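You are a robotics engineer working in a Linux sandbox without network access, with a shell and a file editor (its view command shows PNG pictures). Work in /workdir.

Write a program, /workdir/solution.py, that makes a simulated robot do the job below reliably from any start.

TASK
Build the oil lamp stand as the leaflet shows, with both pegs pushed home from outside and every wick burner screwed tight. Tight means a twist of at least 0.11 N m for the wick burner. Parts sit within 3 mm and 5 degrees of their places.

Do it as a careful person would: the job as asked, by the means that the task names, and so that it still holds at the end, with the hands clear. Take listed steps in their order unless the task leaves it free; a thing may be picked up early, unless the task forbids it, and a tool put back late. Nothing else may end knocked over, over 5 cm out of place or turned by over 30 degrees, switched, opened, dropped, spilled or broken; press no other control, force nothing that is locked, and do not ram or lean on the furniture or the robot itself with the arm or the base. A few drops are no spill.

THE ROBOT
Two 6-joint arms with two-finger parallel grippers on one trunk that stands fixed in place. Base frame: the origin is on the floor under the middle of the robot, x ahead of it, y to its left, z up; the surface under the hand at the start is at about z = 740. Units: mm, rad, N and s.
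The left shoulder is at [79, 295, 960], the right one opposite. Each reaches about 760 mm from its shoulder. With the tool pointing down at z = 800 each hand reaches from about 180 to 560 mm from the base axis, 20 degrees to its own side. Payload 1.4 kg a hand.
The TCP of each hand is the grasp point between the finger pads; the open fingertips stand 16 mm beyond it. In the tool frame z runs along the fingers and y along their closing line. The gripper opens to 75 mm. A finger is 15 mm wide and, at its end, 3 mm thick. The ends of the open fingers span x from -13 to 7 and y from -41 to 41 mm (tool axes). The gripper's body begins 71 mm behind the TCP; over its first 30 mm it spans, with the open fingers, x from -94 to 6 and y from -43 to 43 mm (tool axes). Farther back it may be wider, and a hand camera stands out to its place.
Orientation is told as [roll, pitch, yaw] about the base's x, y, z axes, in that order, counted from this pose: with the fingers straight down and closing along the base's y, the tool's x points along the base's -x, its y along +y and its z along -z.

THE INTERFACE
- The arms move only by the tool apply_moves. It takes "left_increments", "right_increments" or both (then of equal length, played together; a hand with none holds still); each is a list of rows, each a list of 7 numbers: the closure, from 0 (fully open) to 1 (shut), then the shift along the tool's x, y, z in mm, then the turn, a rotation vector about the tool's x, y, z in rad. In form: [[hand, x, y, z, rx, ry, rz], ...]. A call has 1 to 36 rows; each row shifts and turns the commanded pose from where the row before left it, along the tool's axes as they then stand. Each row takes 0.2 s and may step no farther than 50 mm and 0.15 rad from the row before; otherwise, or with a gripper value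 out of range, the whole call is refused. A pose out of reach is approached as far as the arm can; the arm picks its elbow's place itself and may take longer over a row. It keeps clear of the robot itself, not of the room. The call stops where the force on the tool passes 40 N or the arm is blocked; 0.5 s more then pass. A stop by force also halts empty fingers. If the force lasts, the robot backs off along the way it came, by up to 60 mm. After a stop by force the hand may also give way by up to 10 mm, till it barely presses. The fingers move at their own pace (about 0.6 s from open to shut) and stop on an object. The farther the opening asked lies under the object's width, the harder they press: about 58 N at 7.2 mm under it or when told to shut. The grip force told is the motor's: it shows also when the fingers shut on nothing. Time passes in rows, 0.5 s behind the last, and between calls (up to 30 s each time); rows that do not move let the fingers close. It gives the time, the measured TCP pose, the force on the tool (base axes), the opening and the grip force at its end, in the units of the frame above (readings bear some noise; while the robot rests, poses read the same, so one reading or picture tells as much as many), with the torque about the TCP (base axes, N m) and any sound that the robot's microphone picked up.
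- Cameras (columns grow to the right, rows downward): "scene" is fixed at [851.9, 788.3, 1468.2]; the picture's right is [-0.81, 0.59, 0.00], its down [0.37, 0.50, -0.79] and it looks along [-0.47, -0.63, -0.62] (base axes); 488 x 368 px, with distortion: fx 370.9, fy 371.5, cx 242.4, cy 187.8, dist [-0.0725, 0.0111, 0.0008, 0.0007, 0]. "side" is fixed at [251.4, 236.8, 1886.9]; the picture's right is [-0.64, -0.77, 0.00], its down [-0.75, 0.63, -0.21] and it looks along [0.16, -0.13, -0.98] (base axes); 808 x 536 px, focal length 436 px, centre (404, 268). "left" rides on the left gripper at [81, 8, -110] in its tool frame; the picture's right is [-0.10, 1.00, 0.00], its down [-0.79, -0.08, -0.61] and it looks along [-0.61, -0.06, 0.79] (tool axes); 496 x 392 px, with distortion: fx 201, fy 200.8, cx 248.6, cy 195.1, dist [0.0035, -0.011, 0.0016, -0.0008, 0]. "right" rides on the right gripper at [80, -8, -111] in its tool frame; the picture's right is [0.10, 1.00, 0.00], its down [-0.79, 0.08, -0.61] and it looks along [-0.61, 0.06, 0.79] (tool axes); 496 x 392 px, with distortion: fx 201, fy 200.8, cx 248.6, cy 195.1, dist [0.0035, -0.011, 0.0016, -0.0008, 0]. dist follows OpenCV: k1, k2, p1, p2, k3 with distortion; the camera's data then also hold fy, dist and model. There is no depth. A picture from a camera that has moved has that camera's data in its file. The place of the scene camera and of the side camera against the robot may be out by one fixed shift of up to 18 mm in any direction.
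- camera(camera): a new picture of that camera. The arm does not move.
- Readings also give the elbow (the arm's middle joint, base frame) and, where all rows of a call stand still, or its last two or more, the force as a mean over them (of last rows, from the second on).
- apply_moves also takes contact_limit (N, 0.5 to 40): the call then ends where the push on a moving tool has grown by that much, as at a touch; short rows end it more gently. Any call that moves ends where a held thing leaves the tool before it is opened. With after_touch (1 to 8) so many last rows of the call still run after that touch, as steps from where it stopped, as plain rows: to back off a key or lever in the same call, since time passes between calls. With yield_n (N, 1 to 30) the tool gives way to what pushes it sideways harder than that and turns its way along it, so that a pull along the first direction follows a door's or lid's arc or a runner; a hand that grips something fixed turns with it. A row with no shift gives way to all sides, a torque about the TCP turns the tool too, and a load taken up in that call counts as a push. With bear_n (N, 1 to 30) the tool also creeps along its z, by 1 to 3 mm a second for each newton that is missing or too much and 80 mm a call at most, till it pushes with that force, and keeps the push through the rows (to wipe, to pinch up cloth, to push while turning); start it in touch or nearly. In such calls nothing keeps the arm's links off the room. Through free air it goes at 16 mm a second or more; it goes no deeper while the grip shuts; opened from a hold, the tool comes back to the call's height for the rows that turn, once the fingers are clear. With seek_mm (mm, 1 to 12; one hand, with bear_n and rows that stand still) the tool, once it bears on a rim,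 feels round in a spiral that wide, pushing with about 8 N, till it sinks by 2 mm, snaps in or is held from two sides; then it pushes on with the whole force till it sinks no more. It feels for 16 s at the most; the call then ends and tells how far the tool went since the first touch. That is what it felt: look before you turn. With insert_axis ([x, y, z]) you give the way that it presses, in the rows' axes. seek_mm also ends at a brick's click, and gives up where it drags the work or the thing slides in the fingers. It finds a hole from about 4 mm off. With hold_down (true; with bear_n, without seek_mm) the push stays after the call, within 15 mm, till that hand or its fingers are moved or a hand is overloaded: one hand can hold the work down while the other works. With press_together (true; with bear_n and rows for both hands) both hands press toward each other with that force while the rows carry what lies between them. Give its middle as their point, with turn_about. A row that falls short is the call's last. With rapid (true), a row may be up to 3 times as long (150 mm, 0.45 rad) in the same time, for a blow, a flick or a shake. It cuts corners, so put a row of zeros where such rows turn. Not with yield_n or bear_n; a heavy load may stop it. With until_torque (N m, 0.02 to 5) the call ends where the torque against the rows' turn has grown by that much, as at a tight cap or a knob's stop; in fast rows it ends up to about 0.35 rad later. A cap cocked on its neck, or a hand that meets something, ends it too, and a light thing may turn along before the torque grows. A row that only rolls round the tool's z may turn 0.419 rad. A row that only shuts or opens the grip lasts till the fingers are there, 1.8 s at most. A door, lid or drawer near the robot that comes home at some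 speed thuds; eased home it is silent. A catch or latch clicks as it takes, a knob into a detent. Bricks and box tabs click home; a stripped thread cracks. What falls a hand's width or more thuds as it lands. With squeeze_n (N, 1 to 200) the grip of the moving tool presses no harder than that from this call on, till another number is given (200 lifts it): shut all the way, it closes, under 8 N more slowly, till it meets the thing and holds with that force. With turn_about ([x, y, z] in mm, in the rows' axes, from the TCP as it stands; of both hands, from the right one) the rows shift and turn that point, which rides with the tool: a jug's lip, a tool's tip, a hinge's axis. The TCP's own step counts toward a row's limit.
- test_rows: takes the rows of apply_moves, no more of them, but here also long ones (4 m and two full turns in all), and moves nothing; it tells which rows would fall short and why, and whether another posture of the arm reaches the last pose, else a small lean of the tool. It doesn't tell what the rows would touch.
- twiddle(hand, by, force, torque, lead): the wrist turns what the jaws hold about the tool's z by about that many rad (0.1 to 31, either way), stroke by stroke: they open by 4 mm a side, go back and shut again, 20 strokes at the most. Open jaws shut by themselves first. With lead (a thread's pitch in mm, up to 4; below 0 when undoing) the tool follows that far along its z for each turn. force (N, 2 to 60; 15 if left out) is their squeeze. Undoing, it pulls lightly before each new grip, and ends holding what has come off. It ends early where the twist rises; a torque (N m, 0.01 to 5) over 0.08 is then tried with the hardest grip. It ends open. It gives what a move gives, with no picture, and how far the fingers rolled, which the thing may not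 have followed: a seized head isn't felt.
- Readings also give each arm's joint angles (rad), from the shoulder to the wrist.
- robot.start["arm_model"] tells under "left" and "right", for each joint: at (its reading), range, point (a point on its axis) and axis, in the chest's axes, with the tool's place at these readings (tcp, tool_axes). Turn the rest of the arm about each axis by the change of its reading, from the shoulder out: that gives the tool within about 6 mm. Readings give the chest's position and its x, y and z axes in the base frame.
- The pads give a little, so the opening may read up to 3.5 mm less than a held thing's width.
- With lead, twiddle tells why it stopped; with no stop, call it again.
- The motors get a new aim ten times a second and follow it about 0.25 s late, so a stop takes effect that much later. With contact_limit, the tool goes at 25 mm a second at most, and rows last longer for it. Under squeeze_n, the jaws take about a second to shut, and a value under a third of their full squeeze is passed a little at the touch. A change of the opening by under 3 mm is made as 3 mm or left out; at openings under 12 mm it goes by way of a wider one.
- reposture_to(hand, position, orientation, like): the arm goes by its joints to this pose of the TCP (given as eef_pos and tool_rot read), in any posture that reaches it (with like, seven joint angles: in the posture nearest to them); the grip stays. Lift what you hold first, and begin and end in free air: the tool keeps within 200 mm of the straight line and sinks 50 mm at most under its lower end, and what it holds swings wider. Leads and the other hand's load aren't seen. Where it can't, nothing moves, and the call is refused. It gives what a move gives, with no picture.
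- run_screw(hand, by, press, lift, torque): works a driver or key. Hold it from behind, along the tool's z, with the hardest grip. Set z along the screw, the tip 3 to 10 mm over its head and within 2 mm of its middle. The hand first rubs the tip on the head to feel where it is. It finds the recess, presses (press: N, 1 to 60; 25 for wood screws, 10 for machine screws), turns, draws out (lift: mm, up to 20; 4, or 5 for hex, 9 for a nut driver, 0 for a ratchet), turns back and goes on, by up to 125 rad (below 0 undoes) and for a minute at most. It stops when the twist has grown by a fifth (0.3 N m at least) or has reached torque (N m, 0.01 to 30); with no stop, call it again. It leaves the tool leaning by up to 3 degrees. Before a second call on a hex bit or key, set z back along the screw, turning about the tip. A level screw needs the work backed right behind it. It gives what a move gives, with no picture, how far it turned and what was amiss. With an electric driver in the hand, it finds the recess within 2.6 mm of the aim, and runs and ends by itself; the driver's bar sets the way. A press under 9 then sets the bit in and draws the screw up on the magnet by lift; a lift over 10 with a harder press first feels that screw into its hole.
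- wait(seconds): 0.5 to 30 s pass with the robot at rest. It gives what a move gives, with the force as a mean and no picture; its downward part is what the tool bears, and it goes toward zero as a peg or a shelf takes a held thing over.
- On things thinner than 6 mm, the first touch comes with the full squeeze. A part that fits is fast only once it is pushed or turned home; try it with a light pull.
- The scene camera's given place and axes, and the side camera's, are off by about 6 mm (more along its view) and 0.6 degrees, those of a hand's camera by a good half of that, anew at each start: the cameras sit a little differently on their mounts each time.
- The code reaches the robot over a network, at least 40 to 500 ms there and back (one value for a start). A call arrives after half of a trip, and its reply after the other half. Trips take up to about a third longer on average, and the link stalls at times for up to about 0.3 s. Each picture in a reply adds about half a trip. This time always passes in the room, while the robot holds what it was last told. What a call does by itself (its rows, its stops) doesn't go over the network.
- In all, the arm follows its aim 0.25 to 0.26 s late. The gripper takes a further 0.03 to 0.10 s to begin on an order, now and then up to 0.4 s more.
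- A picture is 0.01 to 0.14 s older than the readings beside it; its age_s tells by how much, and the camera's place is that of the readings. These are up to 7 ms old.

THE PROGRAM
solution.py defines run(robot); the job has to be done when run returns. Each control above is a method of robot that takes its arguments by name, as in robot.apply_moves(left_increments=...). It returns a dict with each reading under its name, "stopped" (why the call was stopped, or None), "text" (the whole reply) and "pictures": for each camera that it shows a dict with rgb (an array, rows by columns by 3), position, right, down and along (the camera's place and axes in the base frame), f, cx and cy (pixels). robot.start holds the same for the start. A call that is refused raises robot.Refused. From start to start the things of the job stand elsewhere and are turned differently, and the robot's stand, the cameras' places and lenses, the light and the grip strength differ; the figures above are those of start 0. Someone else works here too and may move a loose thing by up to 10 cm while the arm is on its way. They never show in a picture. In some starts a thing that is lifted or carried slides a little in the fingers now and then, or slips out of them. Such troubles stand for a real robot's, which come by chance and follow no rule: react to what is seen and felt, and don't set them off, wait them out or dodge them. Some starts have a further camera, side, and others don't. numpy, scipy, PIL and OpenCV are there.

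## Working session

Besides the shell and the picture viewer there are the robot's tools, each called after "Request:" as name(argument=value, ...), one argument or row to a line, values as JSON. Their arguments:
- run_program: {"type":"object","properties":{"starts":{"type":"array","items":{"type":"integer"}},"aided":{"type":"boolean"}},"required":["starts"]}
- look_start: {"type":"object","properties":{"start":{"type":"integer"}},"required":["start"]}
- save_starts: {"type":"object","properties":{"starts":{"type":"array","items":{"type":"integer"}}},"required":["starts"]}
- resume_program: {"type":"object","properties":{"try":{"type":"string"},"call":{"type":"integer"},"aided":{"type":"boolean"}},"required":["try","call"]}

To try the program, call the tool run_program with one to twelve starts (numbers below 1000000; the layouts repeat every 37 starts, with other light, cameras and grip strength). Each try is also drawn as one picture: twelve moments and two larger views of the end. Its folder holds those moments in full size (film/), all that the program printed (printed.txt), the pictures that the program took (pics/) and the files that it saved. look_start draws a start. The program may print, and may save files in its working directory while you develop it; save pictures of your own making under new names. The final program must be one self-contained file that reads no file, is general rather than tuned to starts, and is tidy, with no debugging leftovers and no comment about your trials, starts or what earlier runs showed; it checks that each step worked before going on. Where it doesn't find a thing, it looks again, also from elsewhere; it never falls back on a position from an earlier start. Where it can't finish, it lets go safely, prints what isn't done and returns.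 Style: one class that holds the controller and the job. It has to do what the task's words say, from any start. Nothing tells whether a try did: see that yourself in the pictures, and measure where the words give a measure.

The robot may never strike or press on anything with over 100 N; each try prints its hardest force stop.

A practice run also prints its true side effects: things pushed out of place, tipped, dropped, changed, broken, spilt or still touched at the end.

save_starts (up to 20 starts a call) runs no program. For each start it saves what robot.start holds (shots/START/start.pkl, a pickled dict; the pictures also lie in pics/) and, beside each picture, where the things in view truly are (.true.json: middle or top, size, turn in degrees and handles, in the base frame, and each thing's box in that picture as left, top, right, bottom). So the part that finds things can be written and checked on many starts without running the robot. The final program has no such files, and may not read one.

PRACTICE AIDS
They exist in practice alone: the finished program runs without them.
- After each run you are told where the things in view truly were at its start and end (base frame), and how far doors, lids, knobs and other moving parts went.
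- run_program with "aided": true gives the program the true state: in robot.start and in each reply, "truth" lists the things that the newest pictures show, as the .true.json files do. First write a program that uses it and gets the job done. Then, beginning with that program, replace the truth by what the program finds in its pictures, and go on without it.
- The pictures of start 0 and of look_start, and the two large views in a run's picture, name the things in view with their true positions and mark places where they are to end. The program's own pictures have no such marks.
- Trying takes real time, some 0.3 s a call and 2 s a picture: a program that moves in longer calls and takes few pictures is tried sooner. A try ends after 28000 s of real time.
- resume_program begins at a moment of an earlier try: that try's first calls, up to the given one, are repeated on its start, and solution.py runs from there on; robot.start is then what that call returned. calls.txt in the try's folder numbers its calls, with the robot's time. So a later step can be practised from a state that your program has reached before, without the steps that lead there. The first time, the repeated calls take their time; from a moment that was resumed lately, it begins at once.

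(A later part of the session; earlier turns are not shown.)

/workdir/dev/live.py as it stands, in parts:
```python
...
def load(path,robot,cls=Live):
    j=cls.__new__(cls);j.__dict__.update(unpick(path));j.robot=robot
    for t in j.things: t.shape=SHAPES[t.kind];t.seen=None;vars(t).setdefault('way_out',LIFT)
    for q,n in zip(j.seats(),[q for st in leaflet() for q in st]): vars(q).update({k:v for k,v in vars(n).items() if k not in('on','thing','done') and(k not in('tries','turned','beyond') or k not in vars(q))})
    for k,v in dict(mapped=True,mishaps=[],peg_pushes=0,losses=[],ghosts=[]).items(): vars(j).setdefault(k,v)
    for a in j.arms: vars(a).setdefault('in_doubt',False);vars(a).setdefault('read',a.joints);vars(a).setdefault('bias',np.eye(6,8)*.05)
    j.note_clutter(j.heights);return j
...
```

View /workdir/v/pk.png

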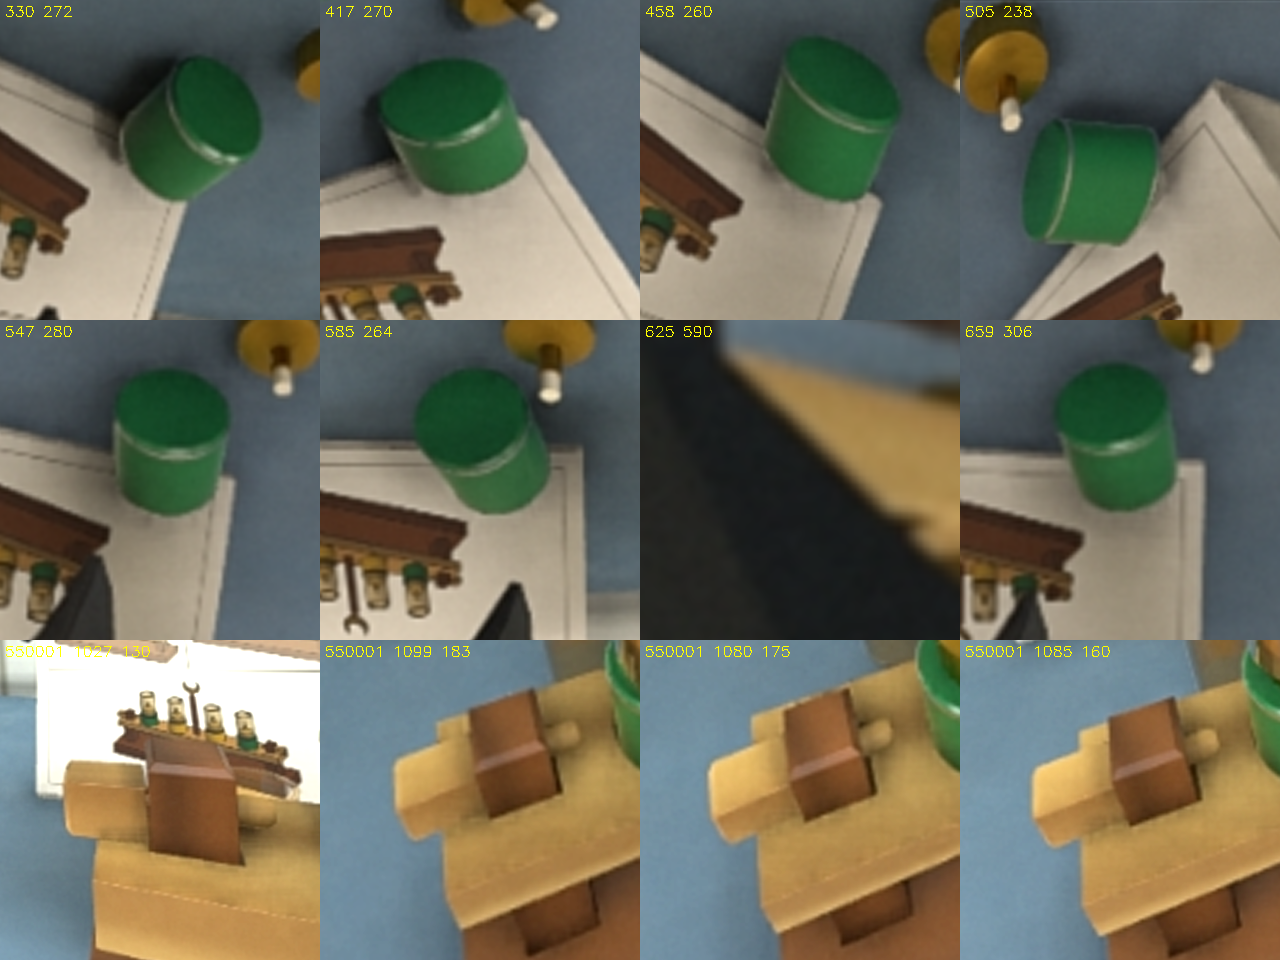

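```bash
cd /workdir && cmp solution.py dev/job_046.py && echo same && ls runs | tail -15 && wc -l solution.py
```

```text
same
043_start92345
044_start92345
045_start92345
046_start500011
046_start510034
046_start520020
046_start530024
046_start540022
046_start550001
046_start560033
046_start570034
046_start580028
046_start590029
046_start600023
046_start610029
2463 solution.py
```

```bash
cd /workdir && ls runs/046_start500011 && ls runs/046_start500011/film && ls runs/046_start500011/pics | wc -l && ls runs/046_start500011/pics | tail -12 && cat dev/pk.py && cat dev/m2.py && for d in runs/046_*; do echo "== $d"; tail -n 4 $d/printed.txt | cut -c1-220; done
```

```text
calls.txt
film
film.png
pics
printed.txt
solution.py
00_0s.png
01_51s.png
02_141s.png
03_220s.png
04_356s.png
05_550s.png
06_845s.png
07_1048s.png
08_1296s.png
09_1607s.png
10_2088s.png
11_2504s.png
568
979_left.json
979_left.png
982_left.json
982_left.png
985_left.json
985_left.png
988_left.json
988_left.png
991_left.json
991_left.png
996_left.json
996_left.png
"""montage of the pictures of a plain run that see a point: pk.py RUN x y z lo hi n"""
import sys,glob,json,os,numpy as np,cv2
run=sys.argv[1];p=np.array(sys.argv[2:5],float);lo,hi,n=map(int,sys.argv[5:8]);rows=[]
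for f in glob.glob(f'runs/{run}/pics/*.json'):
    b=os.path.basename(f);c=int(b.split('_')[0])
    if not lo<=c<=hi or not('left' in b or 'right' in b): continue
    d=json.load(open(f));v=p-np.array(d['position']);z=v@d['along']
    u=np.array([v@d['right'],v@d['down']])/z*d['f']+[d['cx'],d['cy']]
    if z>40 and 30<u[0]<466 and 30<u[1]<270: rows.append((c,f,u,z))
rows.sort();print(len(rows),[r[0] for r in rows][-40:])
if len(sys.argv)>8: rows=[rows[i] for i in np.linspace(0,len(rows)-1,n).astype(int)]
T=[]
for c,f,u,z in rows[-n:]:
    im=cv2.imread(f[:-5]+'.png');s=320/(201*130/z);M=np.array([[s,0,160-s*u[0]],[0,s,160-s*u[1]]])
    t=cv2.warpAffine(im,M,(320,320),flags=cv2.INTER_CUBIC);cv2.putText(t,f'{c} {z:.0f}',(4,16),0,.5,(0,255,255));T.append(t)
while len(T)%4: T.append(T[0]*0)
cv2.imwrite('v/pk.png',np.vstack([np.hstack(T[i:i+4]) for i in range(0,len(T),4)]))
import sys,cv2,numpy as np
run=sys.argv[1];T=[]
for n in sys.argv[2:]:
    im=cv2.imread(f'runs/{run}/pics/{n}.png');im=cv2.resize(im,(744,588),interpolation=cv2.INTER_CUBIC);cv2.putText(im,n,(4,16),0,.5,(0,255,255));T.append(im)
while len(T)%2: T.append(T[0]*0)
cv2.imwrite('v/m2.png',np.vstack([np.hstack(T[i:i+2]) for i in range(0,len(T),2)]))
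== runs/046_start500011
The lamp stand is built.
== runs/046_start510034
Setback: stopped in row 17 (left hand): the held thing left the tool; the commanded pose is now the measured one
Setback: the finial does not sit right
The lamp stand is built.
== runs/046_start520020
Setback: the finial does not sit right
The lamp stand is built.
== runs/046_start530024
Setback: the post is not where it was
The lamp stand is built.
== runs/046_start540022
Setback: a peg is not home yet
Setback: the burner is not where it was
Setback: the hand does not get to the finial
The lamp stand is built.
== runs/046_start550001
The lamp stand is built.
== runs/046_start560033
Setback: the peg does not sit right
The lamp stand is built.
== runs/046_start570034
Setback: no grip reaches the green
Setback: no grip reaches the green
Setback: no grip reaches the green
Not done: green, burner, burner, burner, burner, chimney, chimney, chimney, chimney, finial
== runs/046_start580028
The lamp stand is built.
== runs/046_start590029
Setback: a peg is not home yet
Setback: a peg is not home yet
Setback: the burner is not where it was
The lamp stand is built.
== runs/046_start600023
The lamp stand is built.
== runs/046_start610029
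The lamp stand is built.
```

```bash
cd /workdir && grep -n "def \|^class " solution.py | head -220
```

```text
23:class Record:
26:    def __init__(self, **fields):
32:def unit(vector):
36:def skew(vector):
40:def pose(rotation=np.eye(3), place=(0, 0, 0)):
47:def shift(place):
51:def spin(vector):
58:def turns(count):
62:def inverse(frame):
67:def apply(frame, points):
71:def nudged(frame, step):
77:def difference(frame, origin):
83:def between(start, end):
90:def lever(offset):
97:def twice(rotation):
101:def spread(shifted, turned):
106:def shift_doubt(axis, size):
111:def turn_doubt(axis, size):
116:def ramp(value, low, high):
135:def shoulder(side):
139:def joint_axes(side):
143:def links(side, joints):
152:def forward(side, joints):
156:def jacobian(side, joints):
163:def backward(side, tool):
181:def refined(side, joints, tool, doubt):
188:def sag(joints):
198:def aimed(place, heading, tilt):
204:def rows_between(tools):
215:def edge_rows(points, along, first, second, sort):
222:def line(start, end, first, second, sort=OUTLINE):
229:def ring(centre, radius, normal, sort=OUTLINE, arc=(0, 2 * np.pi), slope=0.0):
238:def block(length, width, low, high, foot=True):
250:def drum(radius, low, high, foot=True, slope=0.0, waist=0.0, bevel=0.0):
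257:def slot(centre, length, width):
264:def crescent(half=2.0):
273:def shape(colour, *pieces):
312:def on_fingers(points, gap):
316:def finger_shape(gap):
324:def finger_skin():
346:def solids_of(bodies):
355:def distance(points, solids):
367:def hidden(points, eye, solids):
383:def visible_edges(form, eye):
411:def hand_balls(gap):
416:def grips(kind, *families):
428:def pushes():
462:def rests(kind):
477:def leaflet():
484:    def seat(kind, on, frame, rim, short=0.0, give=0.0, play=0.4):
507:def camera_pose(picture):
512:def view_of(picture, frame):
524:def depth(view, points):
528:def project(view, points):
541:def on_level(view, pixels, height):
550:def read(image, pixels):
556:def in_sight(view, points):
563:def fill(mask, pixels):
567:def widened(mask, pixels):
571:def likeness(view, colour):
589:def edge_tensor(view, blur):
597:def edge_samples(view, form, frame, blockers, spacing=2.5):
623:def search(view, form, frame, covariance, blockers, random):
655:def find_edges(view, samples, colour, reach):
677:def fit(view, form, frame, covariance, blockers, random):
712:def silhouette(view, bodies):
721:def centroid(mask):
726:def backdrop(view, known):
733:def patches(view, colour, ignored):
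746:def propose(view, kind, patch, ignored, level):
775:def carve(views, bodies):
798:def sample(grid, points):
822:class Setback(Exception):
826:class LampStand:
829:    def __init__(self, robot):
844:    def new_node(self, covariance, **fields):
852:    def new_arm(self, name, side):
873:    def true_joints(self, arm, joints):
876:    def locate(self, node):
895:    def where(self, node):
898:    def relative(self, node, other):
903:    def update(self, slopes, information, pull):
916:    def loosen(self, node, covariance):
921:    def attach(self, node, parent):
930:    def assume(self, node, parent, frame, covariance):
936:    def note_joints(self, arm, joints):
945:    def note_creep(self, arm, picture):
958:    def new_thing(self, kind, frame, covariance):
964:    def unseat(self, thing):
968:    def forget(self, thing):
979:    def sure(self, kind):
983:    def missing(self):
988:    def gap(self, arm):
991:    def picture(self, arm):
994:    def view(self, arm, picture):
1013:    def note_table(self, view):
1022:    def calibrate_camera(self, view):
1031:    def blockers(self, but):
1036:    def match(self, view, thing, doubt=0):
1050:    def measure(self, view, thing, doubt=0):
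1069:    def reverse(self, view, thing):
1079:    def orient(self, view, finial):
1090:    def sliding(self, thing, size, turn):
1094:    def upright(self, thing):
1097:    def toppled(self, thing):
1101:    def state(self):
1104:    def restore(self, state):
1109:    def track(self, view):
1134:    def found(self, thing):
1137:    def amiss(self, thing):
1141:    def weed(self, view):
1155:    def clashes(self, thing):
1159:    def lose(self, thing):
1170:    def recall(self, view, ghost):
1178:    def guess(self, view, kinds, patch, ignored):
1202:    def discover(self, view):
1223:    def stand(self):
1227:    def follow_stand(self, view):
1241:    def look(self, arm, picture=None):
1249:    def note_clutter(self, heights):
1259:    def other(self, arm):
1262:    def reach(self, arm, tools, spare=0.03):
1272:    def frames(self, arm, joints):
1278:    def balls(self, arm, joints, gap, load=None):
1289:    def bodies(self, *but):
1292:    def clearance(self, arm, joints, gap, solids, load=None):
1303:    def limbs(self, arm, margin):
1310:    def obstacles(self, arm):
1315:    def route(self, arm, goal, gap):
1358:    def read_pose(self, name):
1362:    def take(self, reply):
1370:    def send(self, aims, **options):
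1394:    def with_lead(self, arm, path):
1403:    def follow(self, ways, pace, learn=True):
1422:    def relax(self, arm):
1430:    def through(self, arm, tools):
1437:    def glide(self, arm, tool, pace=12.0, learn=True):
1440:    def behind(self, arm, tool):
1445:    def back_off(self, arm):
1448:    def travel(self, arm, tool, gap=None, alone=True):
1461:    def park(self, arm):
1466:    def miss(self, arm, tool, point=np.eye(4)):
1470:    def settle(self, arm, tool, tolerance, point=np.eye(4), tries=4):
1478:    def fingers(self, arms, gap, **options):
1483:    def loaded(self, arm, joints, wrench):
1489:    def press(self, pushes):
1502:    def survey(self):
1522:    def outline(self, view):
1530:    def map_out(self, tours):
1553:    def go_and_see(self, arms, point, nearest, taste):
1583:    def peek(self, point, nearest=170, taste=lambda sight: 0):
1588:    def hunt(self):
1610:    def seats(self):
1613:    def seat_pose(self, seat, height=0.0):
1620:    def planned(self, steps):
1623:    def loose(self, *kinds):
1626:    def strain(self, joints):
1632:    def rate(self, arm, kind, frame, bodies, slack, way_in=LIFT):
1659:    def station(self, kind, frame, bodies, slack, way_in=LIFT, thing=None, seat=None):
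1665:    def start_of(self, thing, bodies):
1669:    def stops_for(self, thing):
1689:    def find_way(self, things, seats, ignored=()):
1691:        def link(one, two):
1717:    def move_between(self, start, end):
1727:    def rooms(self, things, arm, tools, gap):
1733:    def within_reach(self, thing, *ignored):
1736:    def next_move(self, things, seats):
1749:    def clearing(self, thing):
1756:    def sight(self, arm, thing, doubt):
1761:    def in_tool_axes(self, arm, covariance, thing):
1767:    def approach(self, arm, thing, grip, gap, alone=True):
1769:        def at(back):
1772:        def check(needed):
1795:    def shut_on(self, arms, thing, widths):
1801:    def pick(self, move):
1812:    def draw_out(self, arm):
1817:    def hold(self, arm, thing, grip):
1834:    def holds(self, arm):
1837:    def check_load(self, arm):
1852:    def witness(self, arm):
1871:    def carrying(self, arm, frame):
1875:    def align(self, arm, target, tolerance, rounds):
1884:    def release(self, arm, parent):
1895:    def set_down(self, arm, frame):
1905:    def put_back(self, arm):
1920:    def offset(self, thing, seat):
1927:    def in_place(self, thing, seat, short):
1935:    def sink(self, arm, seat, height, lift=0.0):
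1943:    def feel_round(self, arm, seat, depth):
1954:    def check_stand(self, arm):
1962:    def enter(self, arm, seat):
1985:    def go_home(self, arm, seat):
2004:    def slide_home(self, arm, seat):
2018:    def start_thread(self, arm):
2031:    def insert(self, arm, seat):
2047:    def confirm(self, thing, seat):
2073:    def see_heading(self, finial):
2081:    def carry_out(self, move):
2090:    def rail_grips(self, rail, seat, bodies):
2109:    def pinches(self):
2112:    def move_rail(self, rail, *frames, pace=12.0):
2130:    def rail_ends(self, rail, seat):
2135:    def thread_rail(self, rail, seat):
2148:    def let_rail_go(self):
2155:    def in_the_rails_way(self, way, holds):
2164:    def fit_rail(self, rail, seat):
2206:    def squeeze_pegs(self, pushers):
2223:    def pusher(self, arm, seat, *ignored):
2232:    def push_pegs(self, seats):
2265:    def inspect_peg(self, seat, tolerance):
2281:    def review_pegs(self):
2293:    def screwing_grip(self, burner):
2308:    def stroke(self, arm, tools, force, point):
2325:    def screw(self, seat):
2331:        def at(heading):
2369:    def rescue(self, step):
2380:    def advance(self, step):
2405:    def let_go(self, arm):
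2421:    def recover(self):
2431:    def build(self):
```

```bash
cd /workdir && sed -n 2325,2463p solution.py && ./py -c "
import cv2,glob
for d in sorted(glob.glob('runs/046_*')):
    im=cv2.imread(d+'/film.png');print(d,im.shape, [ (f.split('/')[-1],cv2.imread(f).shape) for f in sorted(glob.glob(d+'/film/*'))[-2:]])
" 2>&1 | tail -14
```

```text
    def screw(self, seat):
        """Turns a burner down to its stop, and on till the twist is there or its lamp has long turned along."""
        burner, lamp = seat.thing, seat.on.thing
        arm, grip, high, low = self.screwing_grip(burner)
        self.rocked = True

        def at(heading):
            centre = self.seat_pose(seat, self.offset(burner, seat)[2])[:3, 3]
            return shift(centre) @ spin(np.asarray(heading)[..., None] * Z) @ grip.frame

        self.travel(arm, at(high) @ shift(-STANDOFF * Z), grip.width + 12)
        self.sight(arm, burner, spread(2, 0.02))
        self.settle(arm, at(high) @ shift(-STANDOFF * Z), 3, tries=1)
        self.glide(arm, at(high))
        headings, limit, stops = np.linspace(high, low, int((high - low) / 0.11) + 2), seat.turned + 45, 0
        # A slanted hand cannot bear down as hard, so at the stop it also leans the lamp on its recess.
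        lean = 0.3 * at(headings)[:, :3, 2].mean(0) * [1, 1, 0]
        while seat.turned < limit and stops < 3:
            self.sight(arm, burner, spread([0.5, 0.5, 2], 0.02))
            self.settle(arm, at(high), 1.0, shift(PINCH), tries=3)
            height, start = self.offset(burner, seat)[2], self.where(arm.tool)
            at_stop = height < 0.5 + 2 * ramp(seat.turned, 22, 42)
            self.fingers([arm], 0, squeeze_n=50)
            if not -5 < self.gap(arm) - grip.width < 3:
                raise Setback("the fingers missed a burner")
            force = (11 if seat.turned < 1.5 else 26 if at_stop else 18) - 3 * stops
            twist = self.stroke(arm, at(headings), force * (at_stop * lean - Z), self.where(burner)[:3, 3])
            angle = -difference(self.where(arm.tool), start)[5]
            self.fingers([arm], grip.width + 12)
            seat.turned, stops = seat.turned + angle, stops + (twist is None)
            seat.beyond += angle * (at_stop and twist is not None)
            burner.frame = shift(-np.clip(angle * PITCH / (2 * np.pi), 0, max(height, 0)) * Z) @ burner.frame
            self.loosen(burner, spread([0.1, 0.1, 0.5], [0.003, 0.003, 0]))
            self.loosen(lamp, spread([0.4, 0.4, 0.05], [0.004, 0.004, 0]))
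            seat.done = seat.beyond > (3 if twist and twist > 0.2 else 10)
            if seat.done:
                break
            self.follow([(arm, self.through(arm, at(headings[::-1])))], 30)
        self.glide(arm, at(low if seat.done else high) @ shift(-STANDOFF * Z))
        if not seat.done:
            raise Setback("a burner does not get tight")

    # ------------------------------------------------------------ the job

    def rescue(self, step):
        """A move aside for a later part that the growing stand would shut in, if there is one."""
        fixed = self.bodies(*self.loose(), *self.loose("rail"))
        for index in range(self.steps.index(step) + 1, len(self.steps)):
            kinds = {seat.kind for seat in self.steps[index]}
            for thing in [thing for thing in self.loose() if thing.kind in kinds]:
                if self.start_of(thing, fixed + self.planned(self.steps[:index + 1])).best.min() > 10:
                    with contextlib.suppress(Setback):
                        return self.next_move([thing], [])
        return None

    def advance(self, step):
        """Does the next thing that a step of the leaflet needs."""
        free = [seat for seat in step if not seat.thing]
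        placed = [seat for seat in step if seat.thing and not seat.done]
        things = self.loose(*{seat.kind for seat in free})
        things = [thing for thing in things if thing.parent] or things  # one that sits badly goes first
        if placed and placed[0].kind == "burner":
            self.screw(placed[0])
        elif self.rocked and step[0].kind == "chimney":
            self.review_pegs()
        elif not free:
            self.push_pegs(step)
        elif not things:
            raise Setback("the %s is not found" % free[0].kind)
        elif free[0].kind == "base":
            free[0].thing, things[0].seat, free[0].done = things[0], free[0], True
        elif len(free) == len(step) and (move := self.rescue(step)):
            self.carry_out(move)
        elif free[0].kind == "rail":
            self.fit_rail(things[0], free[0])
        elif things[0].parent and not self.within_reach(things[0]):
            self.confirm(things[0], min(free, key=lambda seat: np.linalg.norm(self.offset(things[0], seat)[:3])))
        else:
            self.carry_out(self.next_move(things, free))

    def let_go(self, arm):
        """Frees a hand after a setback; what it still holds goes back to where it came from."""
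        if arm.load and not self.holds(arm):
            self.lose(arm.load)
            arm.load = None
        self.relax(arm)
        if arm.load:
            with contextlib.suppress(Setback):
                self.draw_out(arm)
            self.put_back(arm)
        elif not arm.parked:
            if self.reading[arm.name + "_finger_force"] > 3:
                self.fingers([arm], self.gap(arm) + 12)
            with contextlib.suppress(Setback):
                self.back_off(arm)

    def recover(self):
        if self.upset:
            self.mishaps += [self.where(arm.tool) for arm in self.arms if not arm.parked]
            for arm in self.arms:
                self.let_go(arm)
        self.upset = False
        for _ in self.hunt():
            pass
        self.note_clutter(self.heights)

    def build(self):
        """Works on the first unfinished step till none is left, or one fails too often."""
        setbacks = [0] * len(self.steps)
        for _ in range(150):
            undone = [index for index, step in enumerate(self.steps) if not all(seat.done for seat in step)]
            if not undone or setbacks[undone[0]] > 11:
                return
            try:
                if not self.mapped:
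                    self.survey()
                if self.upset or self.missing():
                    self.recover()
                self.advance(next(step for step in self.steps if not all(seat.done for seat in step)))
            except Exception as setback:  # whatever it was, the hands are freed and the step is tried anew
                print("Setback:", setback)
                setbacks[undone[0]] += 1
                self.upset = True

    def finish(self):
        """Leaves the hands empty and clear, and tells what is not done."""
        for arm in self.arms * 2:  # a second time, in case the first did not work
                if self.upset:
                    self.let_go(arm)
                self.park(arm)
        undone = [seat.kind for seat in self.seats() if not seat.done]
        print("Not done: " + ", ".join(undone) if undone else "The lamp stand is built.")


def run(robot):
    job = LampStand(robot)
    job.build()
    job.finish()
runs/046_start500011 (1000, 1280, 3) [('10_2088s.png', (400, 640, 3)), ('11_2504s.png', (400, 640, 3))]
runs/046_start510034 (1000, 1280, 3) [('10_2826s.png', (400, 640, 3)), ('11_3114s.png', (400, 640, 3))]
runs/046_start520020 (1000, 1280, 3) [('10_2218s.png', (400, 640, 3)), ('11_2641s.png', (400, 640, 3))]
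runs/046_start530024 (1000, 1280, 3) [('10_2175s.png', (400, 640, 3)), ('11_2600s.png', (400, 640, 3))]
runs/046_start540022 (1000, 1280, 3) [('10_2019s.png', (400, 640, 3)), ('11_2462s.png', (400, 640, 3))]
runs/046_start550001 (1000, 1280, 3) [('10_2121s.png', (400, 640, 3)), ('11_2552s.png', (400, 640, 3))]
runs/046_start560033 (1000, 1280, 3) [('10_2102s.png', (400, 640, 3)), ('11_2533s.png', (400, 640, 3))]
runs/046_start570034 (1000, 1280, 3) [('10_1014s.png', (400, 640, 3)), ('11_1175s.png', (400, 640, 3))]
runs/046_start580028 (1000, 1280, 3) [('10_2247s.png', (400, 640, 3)), ('11_2717s.png', (400, 640, 3))]
runs/046_start590029 (1000, 1280, 3) [('10_2095s.png', (400, 640, 3)), ('11_2501s.png', (400, 640, 3))]
runs/046_start600023 (1000, 1280, 3) [('10_2231s.png', (400, 640, 3)), ('11_2681s.png', (400, 640, 3))]
runs/046_start610029 (1000, 1280, 3) [('10_2108s.png', (400, 640, 3)), ('11_2515s.png', (400, 640, 3))]
```

```bash
cd /workdir && sed -n 400,505p solution.py
```

```text
            points = radius * out + np.arange(low + 1, high - 0.5, 2)[:, None] * Z
            result.append(np.column_stack([points, np.tile(np.r_[Z, out, OUTLINE], (len(points), 1))]))
    return np.concatenate(result)


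# ---------------------------------------------------------------- grips

PINCH = np.array([-1, 0, 8])  # the point of the tool that takes hold
TILTS = np.radians([*range(-180, 180, 10), 45, 53, 56, 65])  # finer where the arm is stretched far


def hand_balls(gap):
    fingers = [np.column_stack([points, FINGER_SKIN[:, 3]]) for points in on_fingers(FINGER_SKIN[:, :3], gap)]
    return np.concatenate([*fingers, HAND_BALLS])


def grips(kind, *families):
    """Tool poses that fit on a part, from rows of the closing line's frame, width, place and cost."""
    result, part = [], solids_of([(SHAPES[kind], np.eye(4))])
    for (turn, width, place, cost), tilt in itertools.product(families, TILTS):
        frame = shift(place) @ spin(np.radians(turn)) @ aimed((0, 0, 0), 0, tilt) @ shift(-PINCH)
        shut, wide = hand_balls(width + 1.5), hand_balls(min(width + 10, OPENING))
        balls = np.concatenate([shut, *(wide + [0, 0, -back, 2] for back in (0, 10, 20, 30))])
        if (distance(apply(frame, balls[:, :3]), part) > balls[:, 3]).all():
            result.append(Record(frame=frame, width=width, cost=cost))
    return result


def pushes():
    """Tool poses in which the shut fingers touch the end of a peg, with their tips or with one's back."""
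    result, peg, balls = [], solids_of([(SHAPES["peg"], np.eye(4))]), hand_balls(0)
    tips = [(aimed(52 * Z, 0, np.radians(tilt)) @ shift([-4 * np.sign(tilt), 0, -12]), abs(abs(tilt) - 60) / 30)
            for tilt in range(-90, 91, 15)]
    backs = [(shift(52 * Z) @ turn @ spin(side * np.radians(82) * X) @ DOWN @ shift([1.5, 0, -8]), 2.5)
             for side in (1, -1) for turn in turns(24)[:6]]
    for frame, cost in tips + backs:
        while (distance(apply(frame, balls[:, :3]), peg) < balls[:, 3]).any():
            frame = shift(0.5 * Z) @ frame
        result.append(Record(frame=frame, width=0, cost=cost))
    return result


GRIPS = {kind: grips(kind, *families) for kind, families in {
    "rail": [(heading * Z, 56, [-x, 0, 11], heading / 90 + (145 - x) / 50)
             for heading in (0, 180) for x in (145, 120, 95)],
    "post": [(0 * Z, 36, 48 * Z, 0), (90 * Z, 24, 48 * Z, 0),
             (0 * Z, 22, 88 * Z, 0.6), (90 * Z, 20, 88 * Z, 0.6)],
    "peg": [(0 * Z, 16, [x, 0, z], abs(x) / 5 + (z - 42) / 10) for x in (-3.5, -1.5, 1.5, 3.5) for z in (42, 47)]
           + [(turn * X, 52, [0, 2.5, 26], 3) for turn in (90, -90)],
    "green": [(0 * Z, 44, 24 * Z, 0), (0 * Z, 44, 32 * Z, 0.4), (0 * Z, 44, 40 * Z, 1.5), (0 * Z, 18, 54.2 * Z, 4)],
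    "burner": [(0 * Z, 30, 10 * Z, 0), (0 * Z, 30, 12.5 * Z, 0.5)],
    "chimney": [(0 * Z, 38, 34 * Z, 0), (0 * Z, 38, 48 * Z, 0.4), (0 * Z, 38, 57 * Z, 1.5)],
    "finial": [(heading * Z, 14, z * Z, abs(z - 90) / 60) for heading in range(0, 180, 15) for z in (65, 90, 112)],
}.items()}
GRIPS["yellow"], GRIPS["push"] = GRIPS["green"], pushes()
# Far from the robot, the rail is taken by the wood between two of its recesses.
GRIPS["rail"] += [Record(frame=aimed([-86.5, 0, 17], heading, np.radians(tilt)) @ shift(-PINCH), width=32, cost=4)
                  for heading in (-np.pi / 2, np.pi / 2) for tilt in (15, 25, 35)]
SYMMETRIES = {kind: turns(24 if kind in ROUND else 4 if kind in ("peg", "push") else 2)
              for kind in {*SHAPES, *GRIPS}}


def rests(kind):
    """The ways in which a part can stand or lie on a level top, about its middle."""
    lying = {"post": [(12, 0), (18, 90)], "peg": [(8, 0)], "green": [(22, 0)], "yellow": [(22, 0)],
             "burner": [(15, 0)], "chimney": [(19, 0)], "finial": [(7, 90)]}.get(kind, [])
    middle = SHAPES[kind].skin[:, 2].max() / 2
    poses = [shift(52 * Z) @ spin(np.pi * X) if kind == "peg" else np.eye(4)]
    poses += [shift(height * Z) @ spin(np.pi / 2 * Y) @ spin(np.radians(roll) * Z) @ shift(-middle * Z)
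              for height, roll in lying]
    upright = turns(24)[:1 if kind in ROUND else 24 // len(SYMMETRIES[kind])]
    return [upright @ poses[0]] + [turns(16) @ each for each in poses[1:]]


RESTS = {kind: rests(kind) for kind in SHAPES}


def leaflet():
    """The seats of the parts, step by step.

    A seat is a frame on an earlier seat. A part that comes along the seat's z enters it
    at the height "rim", and the hand that brings it leaves it at the height "short".
    A seat yields to a touch by "give", and leaves its part so much "play" sideways.
    """
    def seat(kind, on, frame, rim, short=0.0, give=0.0, play=0.4):
        return Record(kind=kind, on=on, frame=frame, rim=rim, short=short, give=give, play=play,
                      thing=None, done=False, tries=0, turned=0.0, beyond=0.0)

    base = seat("base", None, np.eye(4), 0)
    posts = [seat("post", base, shift([end * POST_AT, 0, 8]), 22) for end in (-1, 1)]
    rail = seat("rail", base, shift(78 * Z), 42)
    pegs = [seat("peg", post, shift([-20 * end, 0, 96.3]) @ spin(end * np.pi / 2 * Y), 30, 12, 8)
            for end, post in zip((-1, 1), posts)]
    lamps = [seat(colour, rail, shift([x, 0, 6]), 12) for x, colour in LAMPS_AT.items()]
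    return [[base], posts, [rail], pegs, lamps,
            [seat("burner", lamp, shift(42.3 * Z), 9.7, 6.2) for lamp in lamps],
            [seat("chimney", lamp, shift(42 * Z), 14, play=2) for lamp in lamps],
            [seat("finial", rail, shift(6 * Z), 12)]]


# ---------------------------------------------------------------- pictures

# Hue range in degrees and least saturation of each material, counted from the table's colour.
COLOURS = {"walnut": (41, 72, 0.3), "beech": (26, 40, 0.42), "warm": (5, 72, 0.35),
           "yellow": (5, 27, 0.5), "green": (-78, -10, 0.25), "glass": (15, 65, 0.14)}
```

```bash
cd /workdir && cut -c1-200 runs/046_start500011/calls.txt | tail -n 130 | head -70; cat runs/046_start500011/pics/996_left.json
```

```text
981 2219.5 s apply_moves
982 2220.6 s reposture_to
983 2220.8 s camera
984 2229.1 s apply_moves
985 2230.7 s apply_moves
986 2231.0 s camera
987 2234.3 s apply_moves
988 2235.7 s apply_moves
989 2237.1 s apply_moves
990 2237.4 s camera
991 2239.3 s apply_moves
992 2240.7 s apply_moves
993 2241.7 s reposture_to
994 2243.1 s apply_moves
995 2243.4 s camera
996 2246.2 s apply_moves
997 2246.5 s camera
998 2249.4 s apply_moves
999 2251.2 s apply_moves
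1000 2252.2 s reposture_to
1001 2254.8 s apply_moves
1002 2255.1 s camera
1003 2262.3 s apply_moves
1004 2263.4 s reposture_to
1005 2271.6 s apply_moves
1006 2274.2 s apply_moves
1007 2274.5 s camera
1008 2276.3 s apply_moves
1009 2278.9 s apply_moves
1010 2279.2 s camera
1011 2281.3 s apply_moves
1012 2282.7 s apply_moves
1013 2283.7 s reposture_to
1014 2285.1 s apply_moves
1015 2286.5 s apply_moves
1016 2287.9 s apply_moves
1017 2288.9 s reposture_to
1018 2291.7 s apply_moves
1019 2292.0 s camera
1020 2294.1 s apply_moves
1021 2294.4 s camera
1022 2302.0 s apply_moves
1023 2302.3 s camera
1024 2305.3 s apply_moves
1025 2306.7 s apply_moves
1026 2308.1 s apply_moves
1027 2309.5 s apply_moves
1028 2309.8 s camera
1029 2311.7 s apply_moves
1030 2313.1 s apply_moves
1031 2314.5 s apply_moves
1032 2314.8 s camera
1033 2316.6 s apply_moves
1034 2318.0 s apply_moves
1035 2319.4 s apply_moves
1036 2320.8 s apply_moves
1037 2323.0 s apply_moves
1038 2323.3 s camera
1039 2326.0 s apply_moves
1040 2328.6 s apply_moves
1041 2329.6 s reposture_to
1042 2332.2 s apply_moves
1043 2332.5 s camera
1044 2338.6 s apply_moves
1045 2346.1 s apply_moves
1046 2346.4 s camera
1047 2348.8 s apply_moves
1048 2351.8 s apply_moves
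1049 2352.8 s reposture_to
1050 2353.0 s camera
{"position": [338.2, 247.5, 1002.1], "right": [0.3393, 0.9405, 0.0184], "down": [0.4726, -0.1873, 0.8611], "along": [0.8133, -0.2836, -0.5081], "f": 201.0, "cx": 248.6, "cy": 195.1, "fy": 200.8, "dist": [0.0035, -0.011, 0.0016, -0.0008, 0], "model": "radial", "age_s": 0.073}
```

View /workdir/runs/046_start500011/film.png

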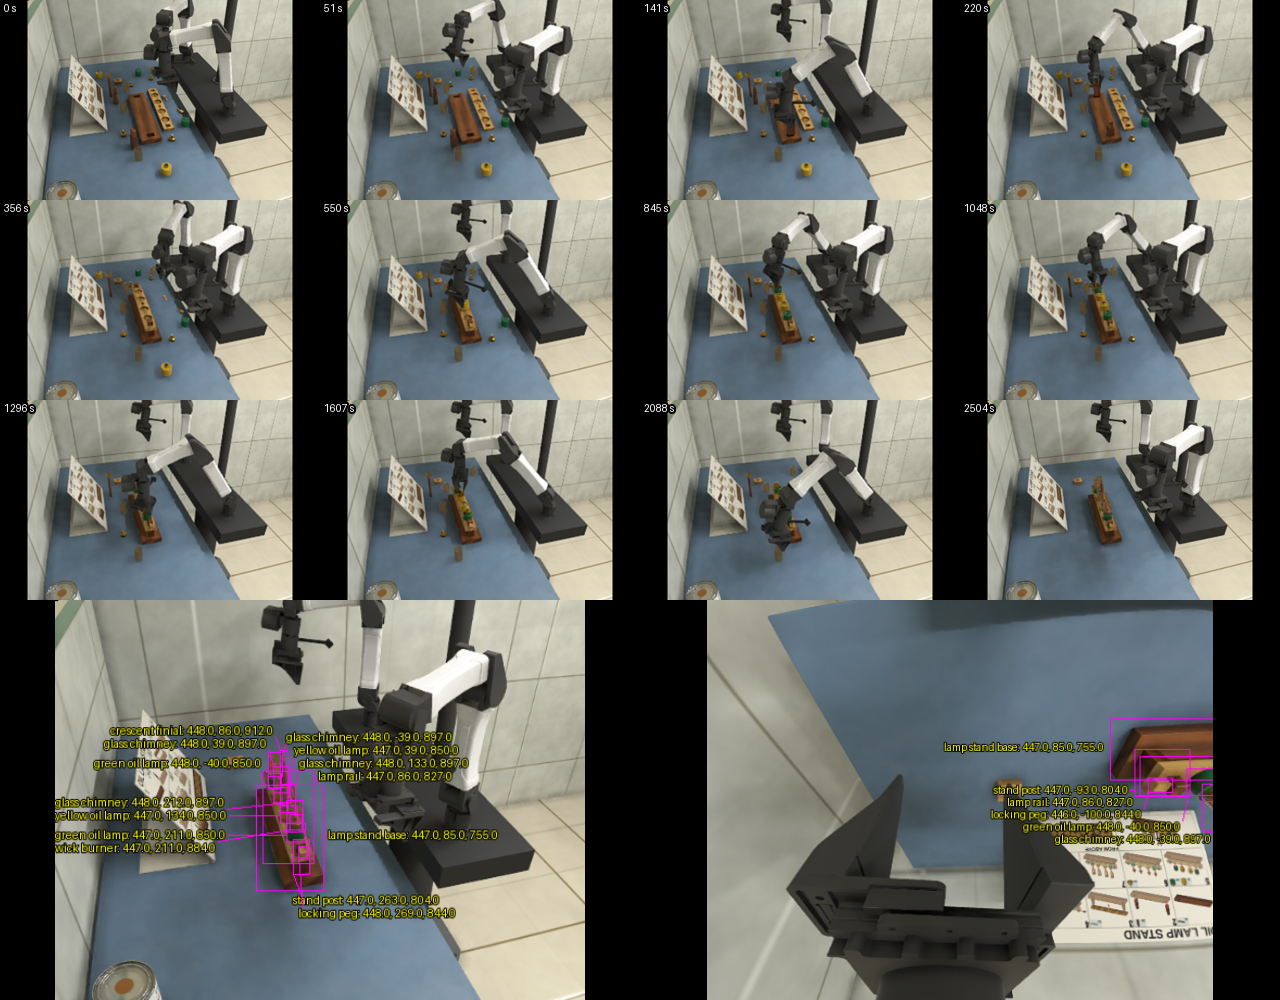

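```bash
cd /workdir && cat > dev/bn.py <<'EOF'
"""first and last hand picture of each screwing sequence of a batch"""
import sys,glob,json,os,numpy as np,cv2
R=[]
for run in sorted(glob.glob(f'runs/{sys.argv[1]}_*')):
    seqs=[]
    for hand in('left','right'):
        P=sorted((int(os.path.basename(f).split('_')[0]),f) for f in glob.glob(f'{run}/pics/*_{hand}.json'))
        cur=[]
        for c,f in P:
            d=json.load(open(f));p=np.array(d['position'])
            if cur and np.linalg.norm(p-cur[-1][2])>22:
                seqs.append(cur);cur=[]
            cur.append((c,f,p,hand))
        seqs.append(cur)
    seqs=sorted((s for s in seqs if len(s)>=8),key=lambda s:s[0][0])
    print(run,[(s[0][0],s[-1][0],len(s),s[0][3][0]) for s in seqs])
    T=[]
    for s in seqs[-4:]:
        for c,f,p,hand in(s[1],s[-1]):
            im=cv2.imread(f[:-5]+'.png');k=1.55;u=(248 if hand=='left' else 248,172)
            t=cv2.warpAffine(im,np.array([[k,0,80-k*u[0]],[0,k,80-k*u[1]]]),(160,160),flags=cv2.INTER_CUBIC)
            cv2.putText(t,f'{run[-6:]} {c}',(2,12),0,.4,(0,255,255));T.append(t)
    if len(T)==8:R.append(np.hstack(T))
cv2.imwrite('v/bn1.png',np.vstack(R[:6]));cv2.imwrite('v/bn2.png',np.vstack(R[6:]))
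EOF
./py dev/bn.py 046
```

```text
runs/046_start500011 [(460, 571, 14, 'r'), (608, 680, 11, 'l'), (730, 824, 11, 'l'), (875, 952, 11, 'l'), (1131, 1158, 8, 'r')]
runs/046_start510034 [(205, 230, 9, 'l'), (206, 231, 9, 'r'), (566, 657, 11, 'l'), (696, 791, 12, 'r'), (834, 957, 14, 'l'), (1005, 1116, 13, 'r')]
runs/046_start520020 [(130, 174, 10, 'l'), (212, 237, 9, 'l'), (213, 238, 9, 'r'), (542, 607, 10, 'l'), (660, 751, 13, 'r'), (809, 879, 11, 'l'), (916, 985, 11, 'r'), (1134, 1152, 8, 'r')]
runs/046_start530024 [(220, 245, 9, 'l'), (221, 246, 9, 'r'), (539, 613, 9, 'r'), (662, 756, 11, 'r'), (805, 922, 15, 'r'), (966, 1056, 11, 'l'), (1218, 1248, 12, 'r')]
runs/046_start540022 [(68, 95, 8, 'l'), (119, 147, 8, 'l'), (183, 205, 8, 'l'), (184, 206, 8, 'r'), (230, 262, 8, 'r'), (599, 693, 13, 'l'), (734, 827, 11, 'l'), (879, 959, 10, 'r'), (1018, 1076, 9, 'r')]
runs/046_start550001 [(155, 181, 9, 'l'), (156, 182, 9, 'r'), (490, 573, 11, 'l'), (614, 727, 15, 'l'), (777, 849, 9, 'r'), (900, 1015, 12, 'r'), (1197, 1231, 8, 'r')]
runs/046_start560033 [(121, 164, 12, 'l'), (233, 307, 30, 'r'), (593, 702, 14, 'l'), (755, 820, 10, 'l'), (841, 868, 8, 'l'), (884, 983, 14, 'l'), (1021, 1099, 13, 'r'), (1244, 1268, 8, 'r')]
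runs/046_start570034 []
runs/046_start580028 [(219, 244, 9, 'l'), (220, 245, 9, 'r'), (532, 632, 14, 'l'), (682, 757, 11, 'l'), (801, 909, 14, 'r'), (955, 1041, 13, 'r')]
runs/046_start590029 [(109, 128, 8, 'r'), (555, 623, 10, 'r'), (660, 735, 10, 'r'), (776, 832, 10, 'r'), (881, 981, 14, 'l')]
runs/046_start600023 [(108, 147, 9, 'r'), (223, 251, 8, 'r'), (273, 302, 11, 'l'), (497, 574, 10, 'l'), (620, 703, 11, 'l'), (749, 848, 11, 'r'), (900, 1012, 14, 'l'), (1182, 1213, 8, 'r')]
runs/046_start610029 [(461, 546, 12, 'l'), (607, 705, 12, 'l'), (744, 844, 14, 'l'), (900, 999, 13, 'l')]
```

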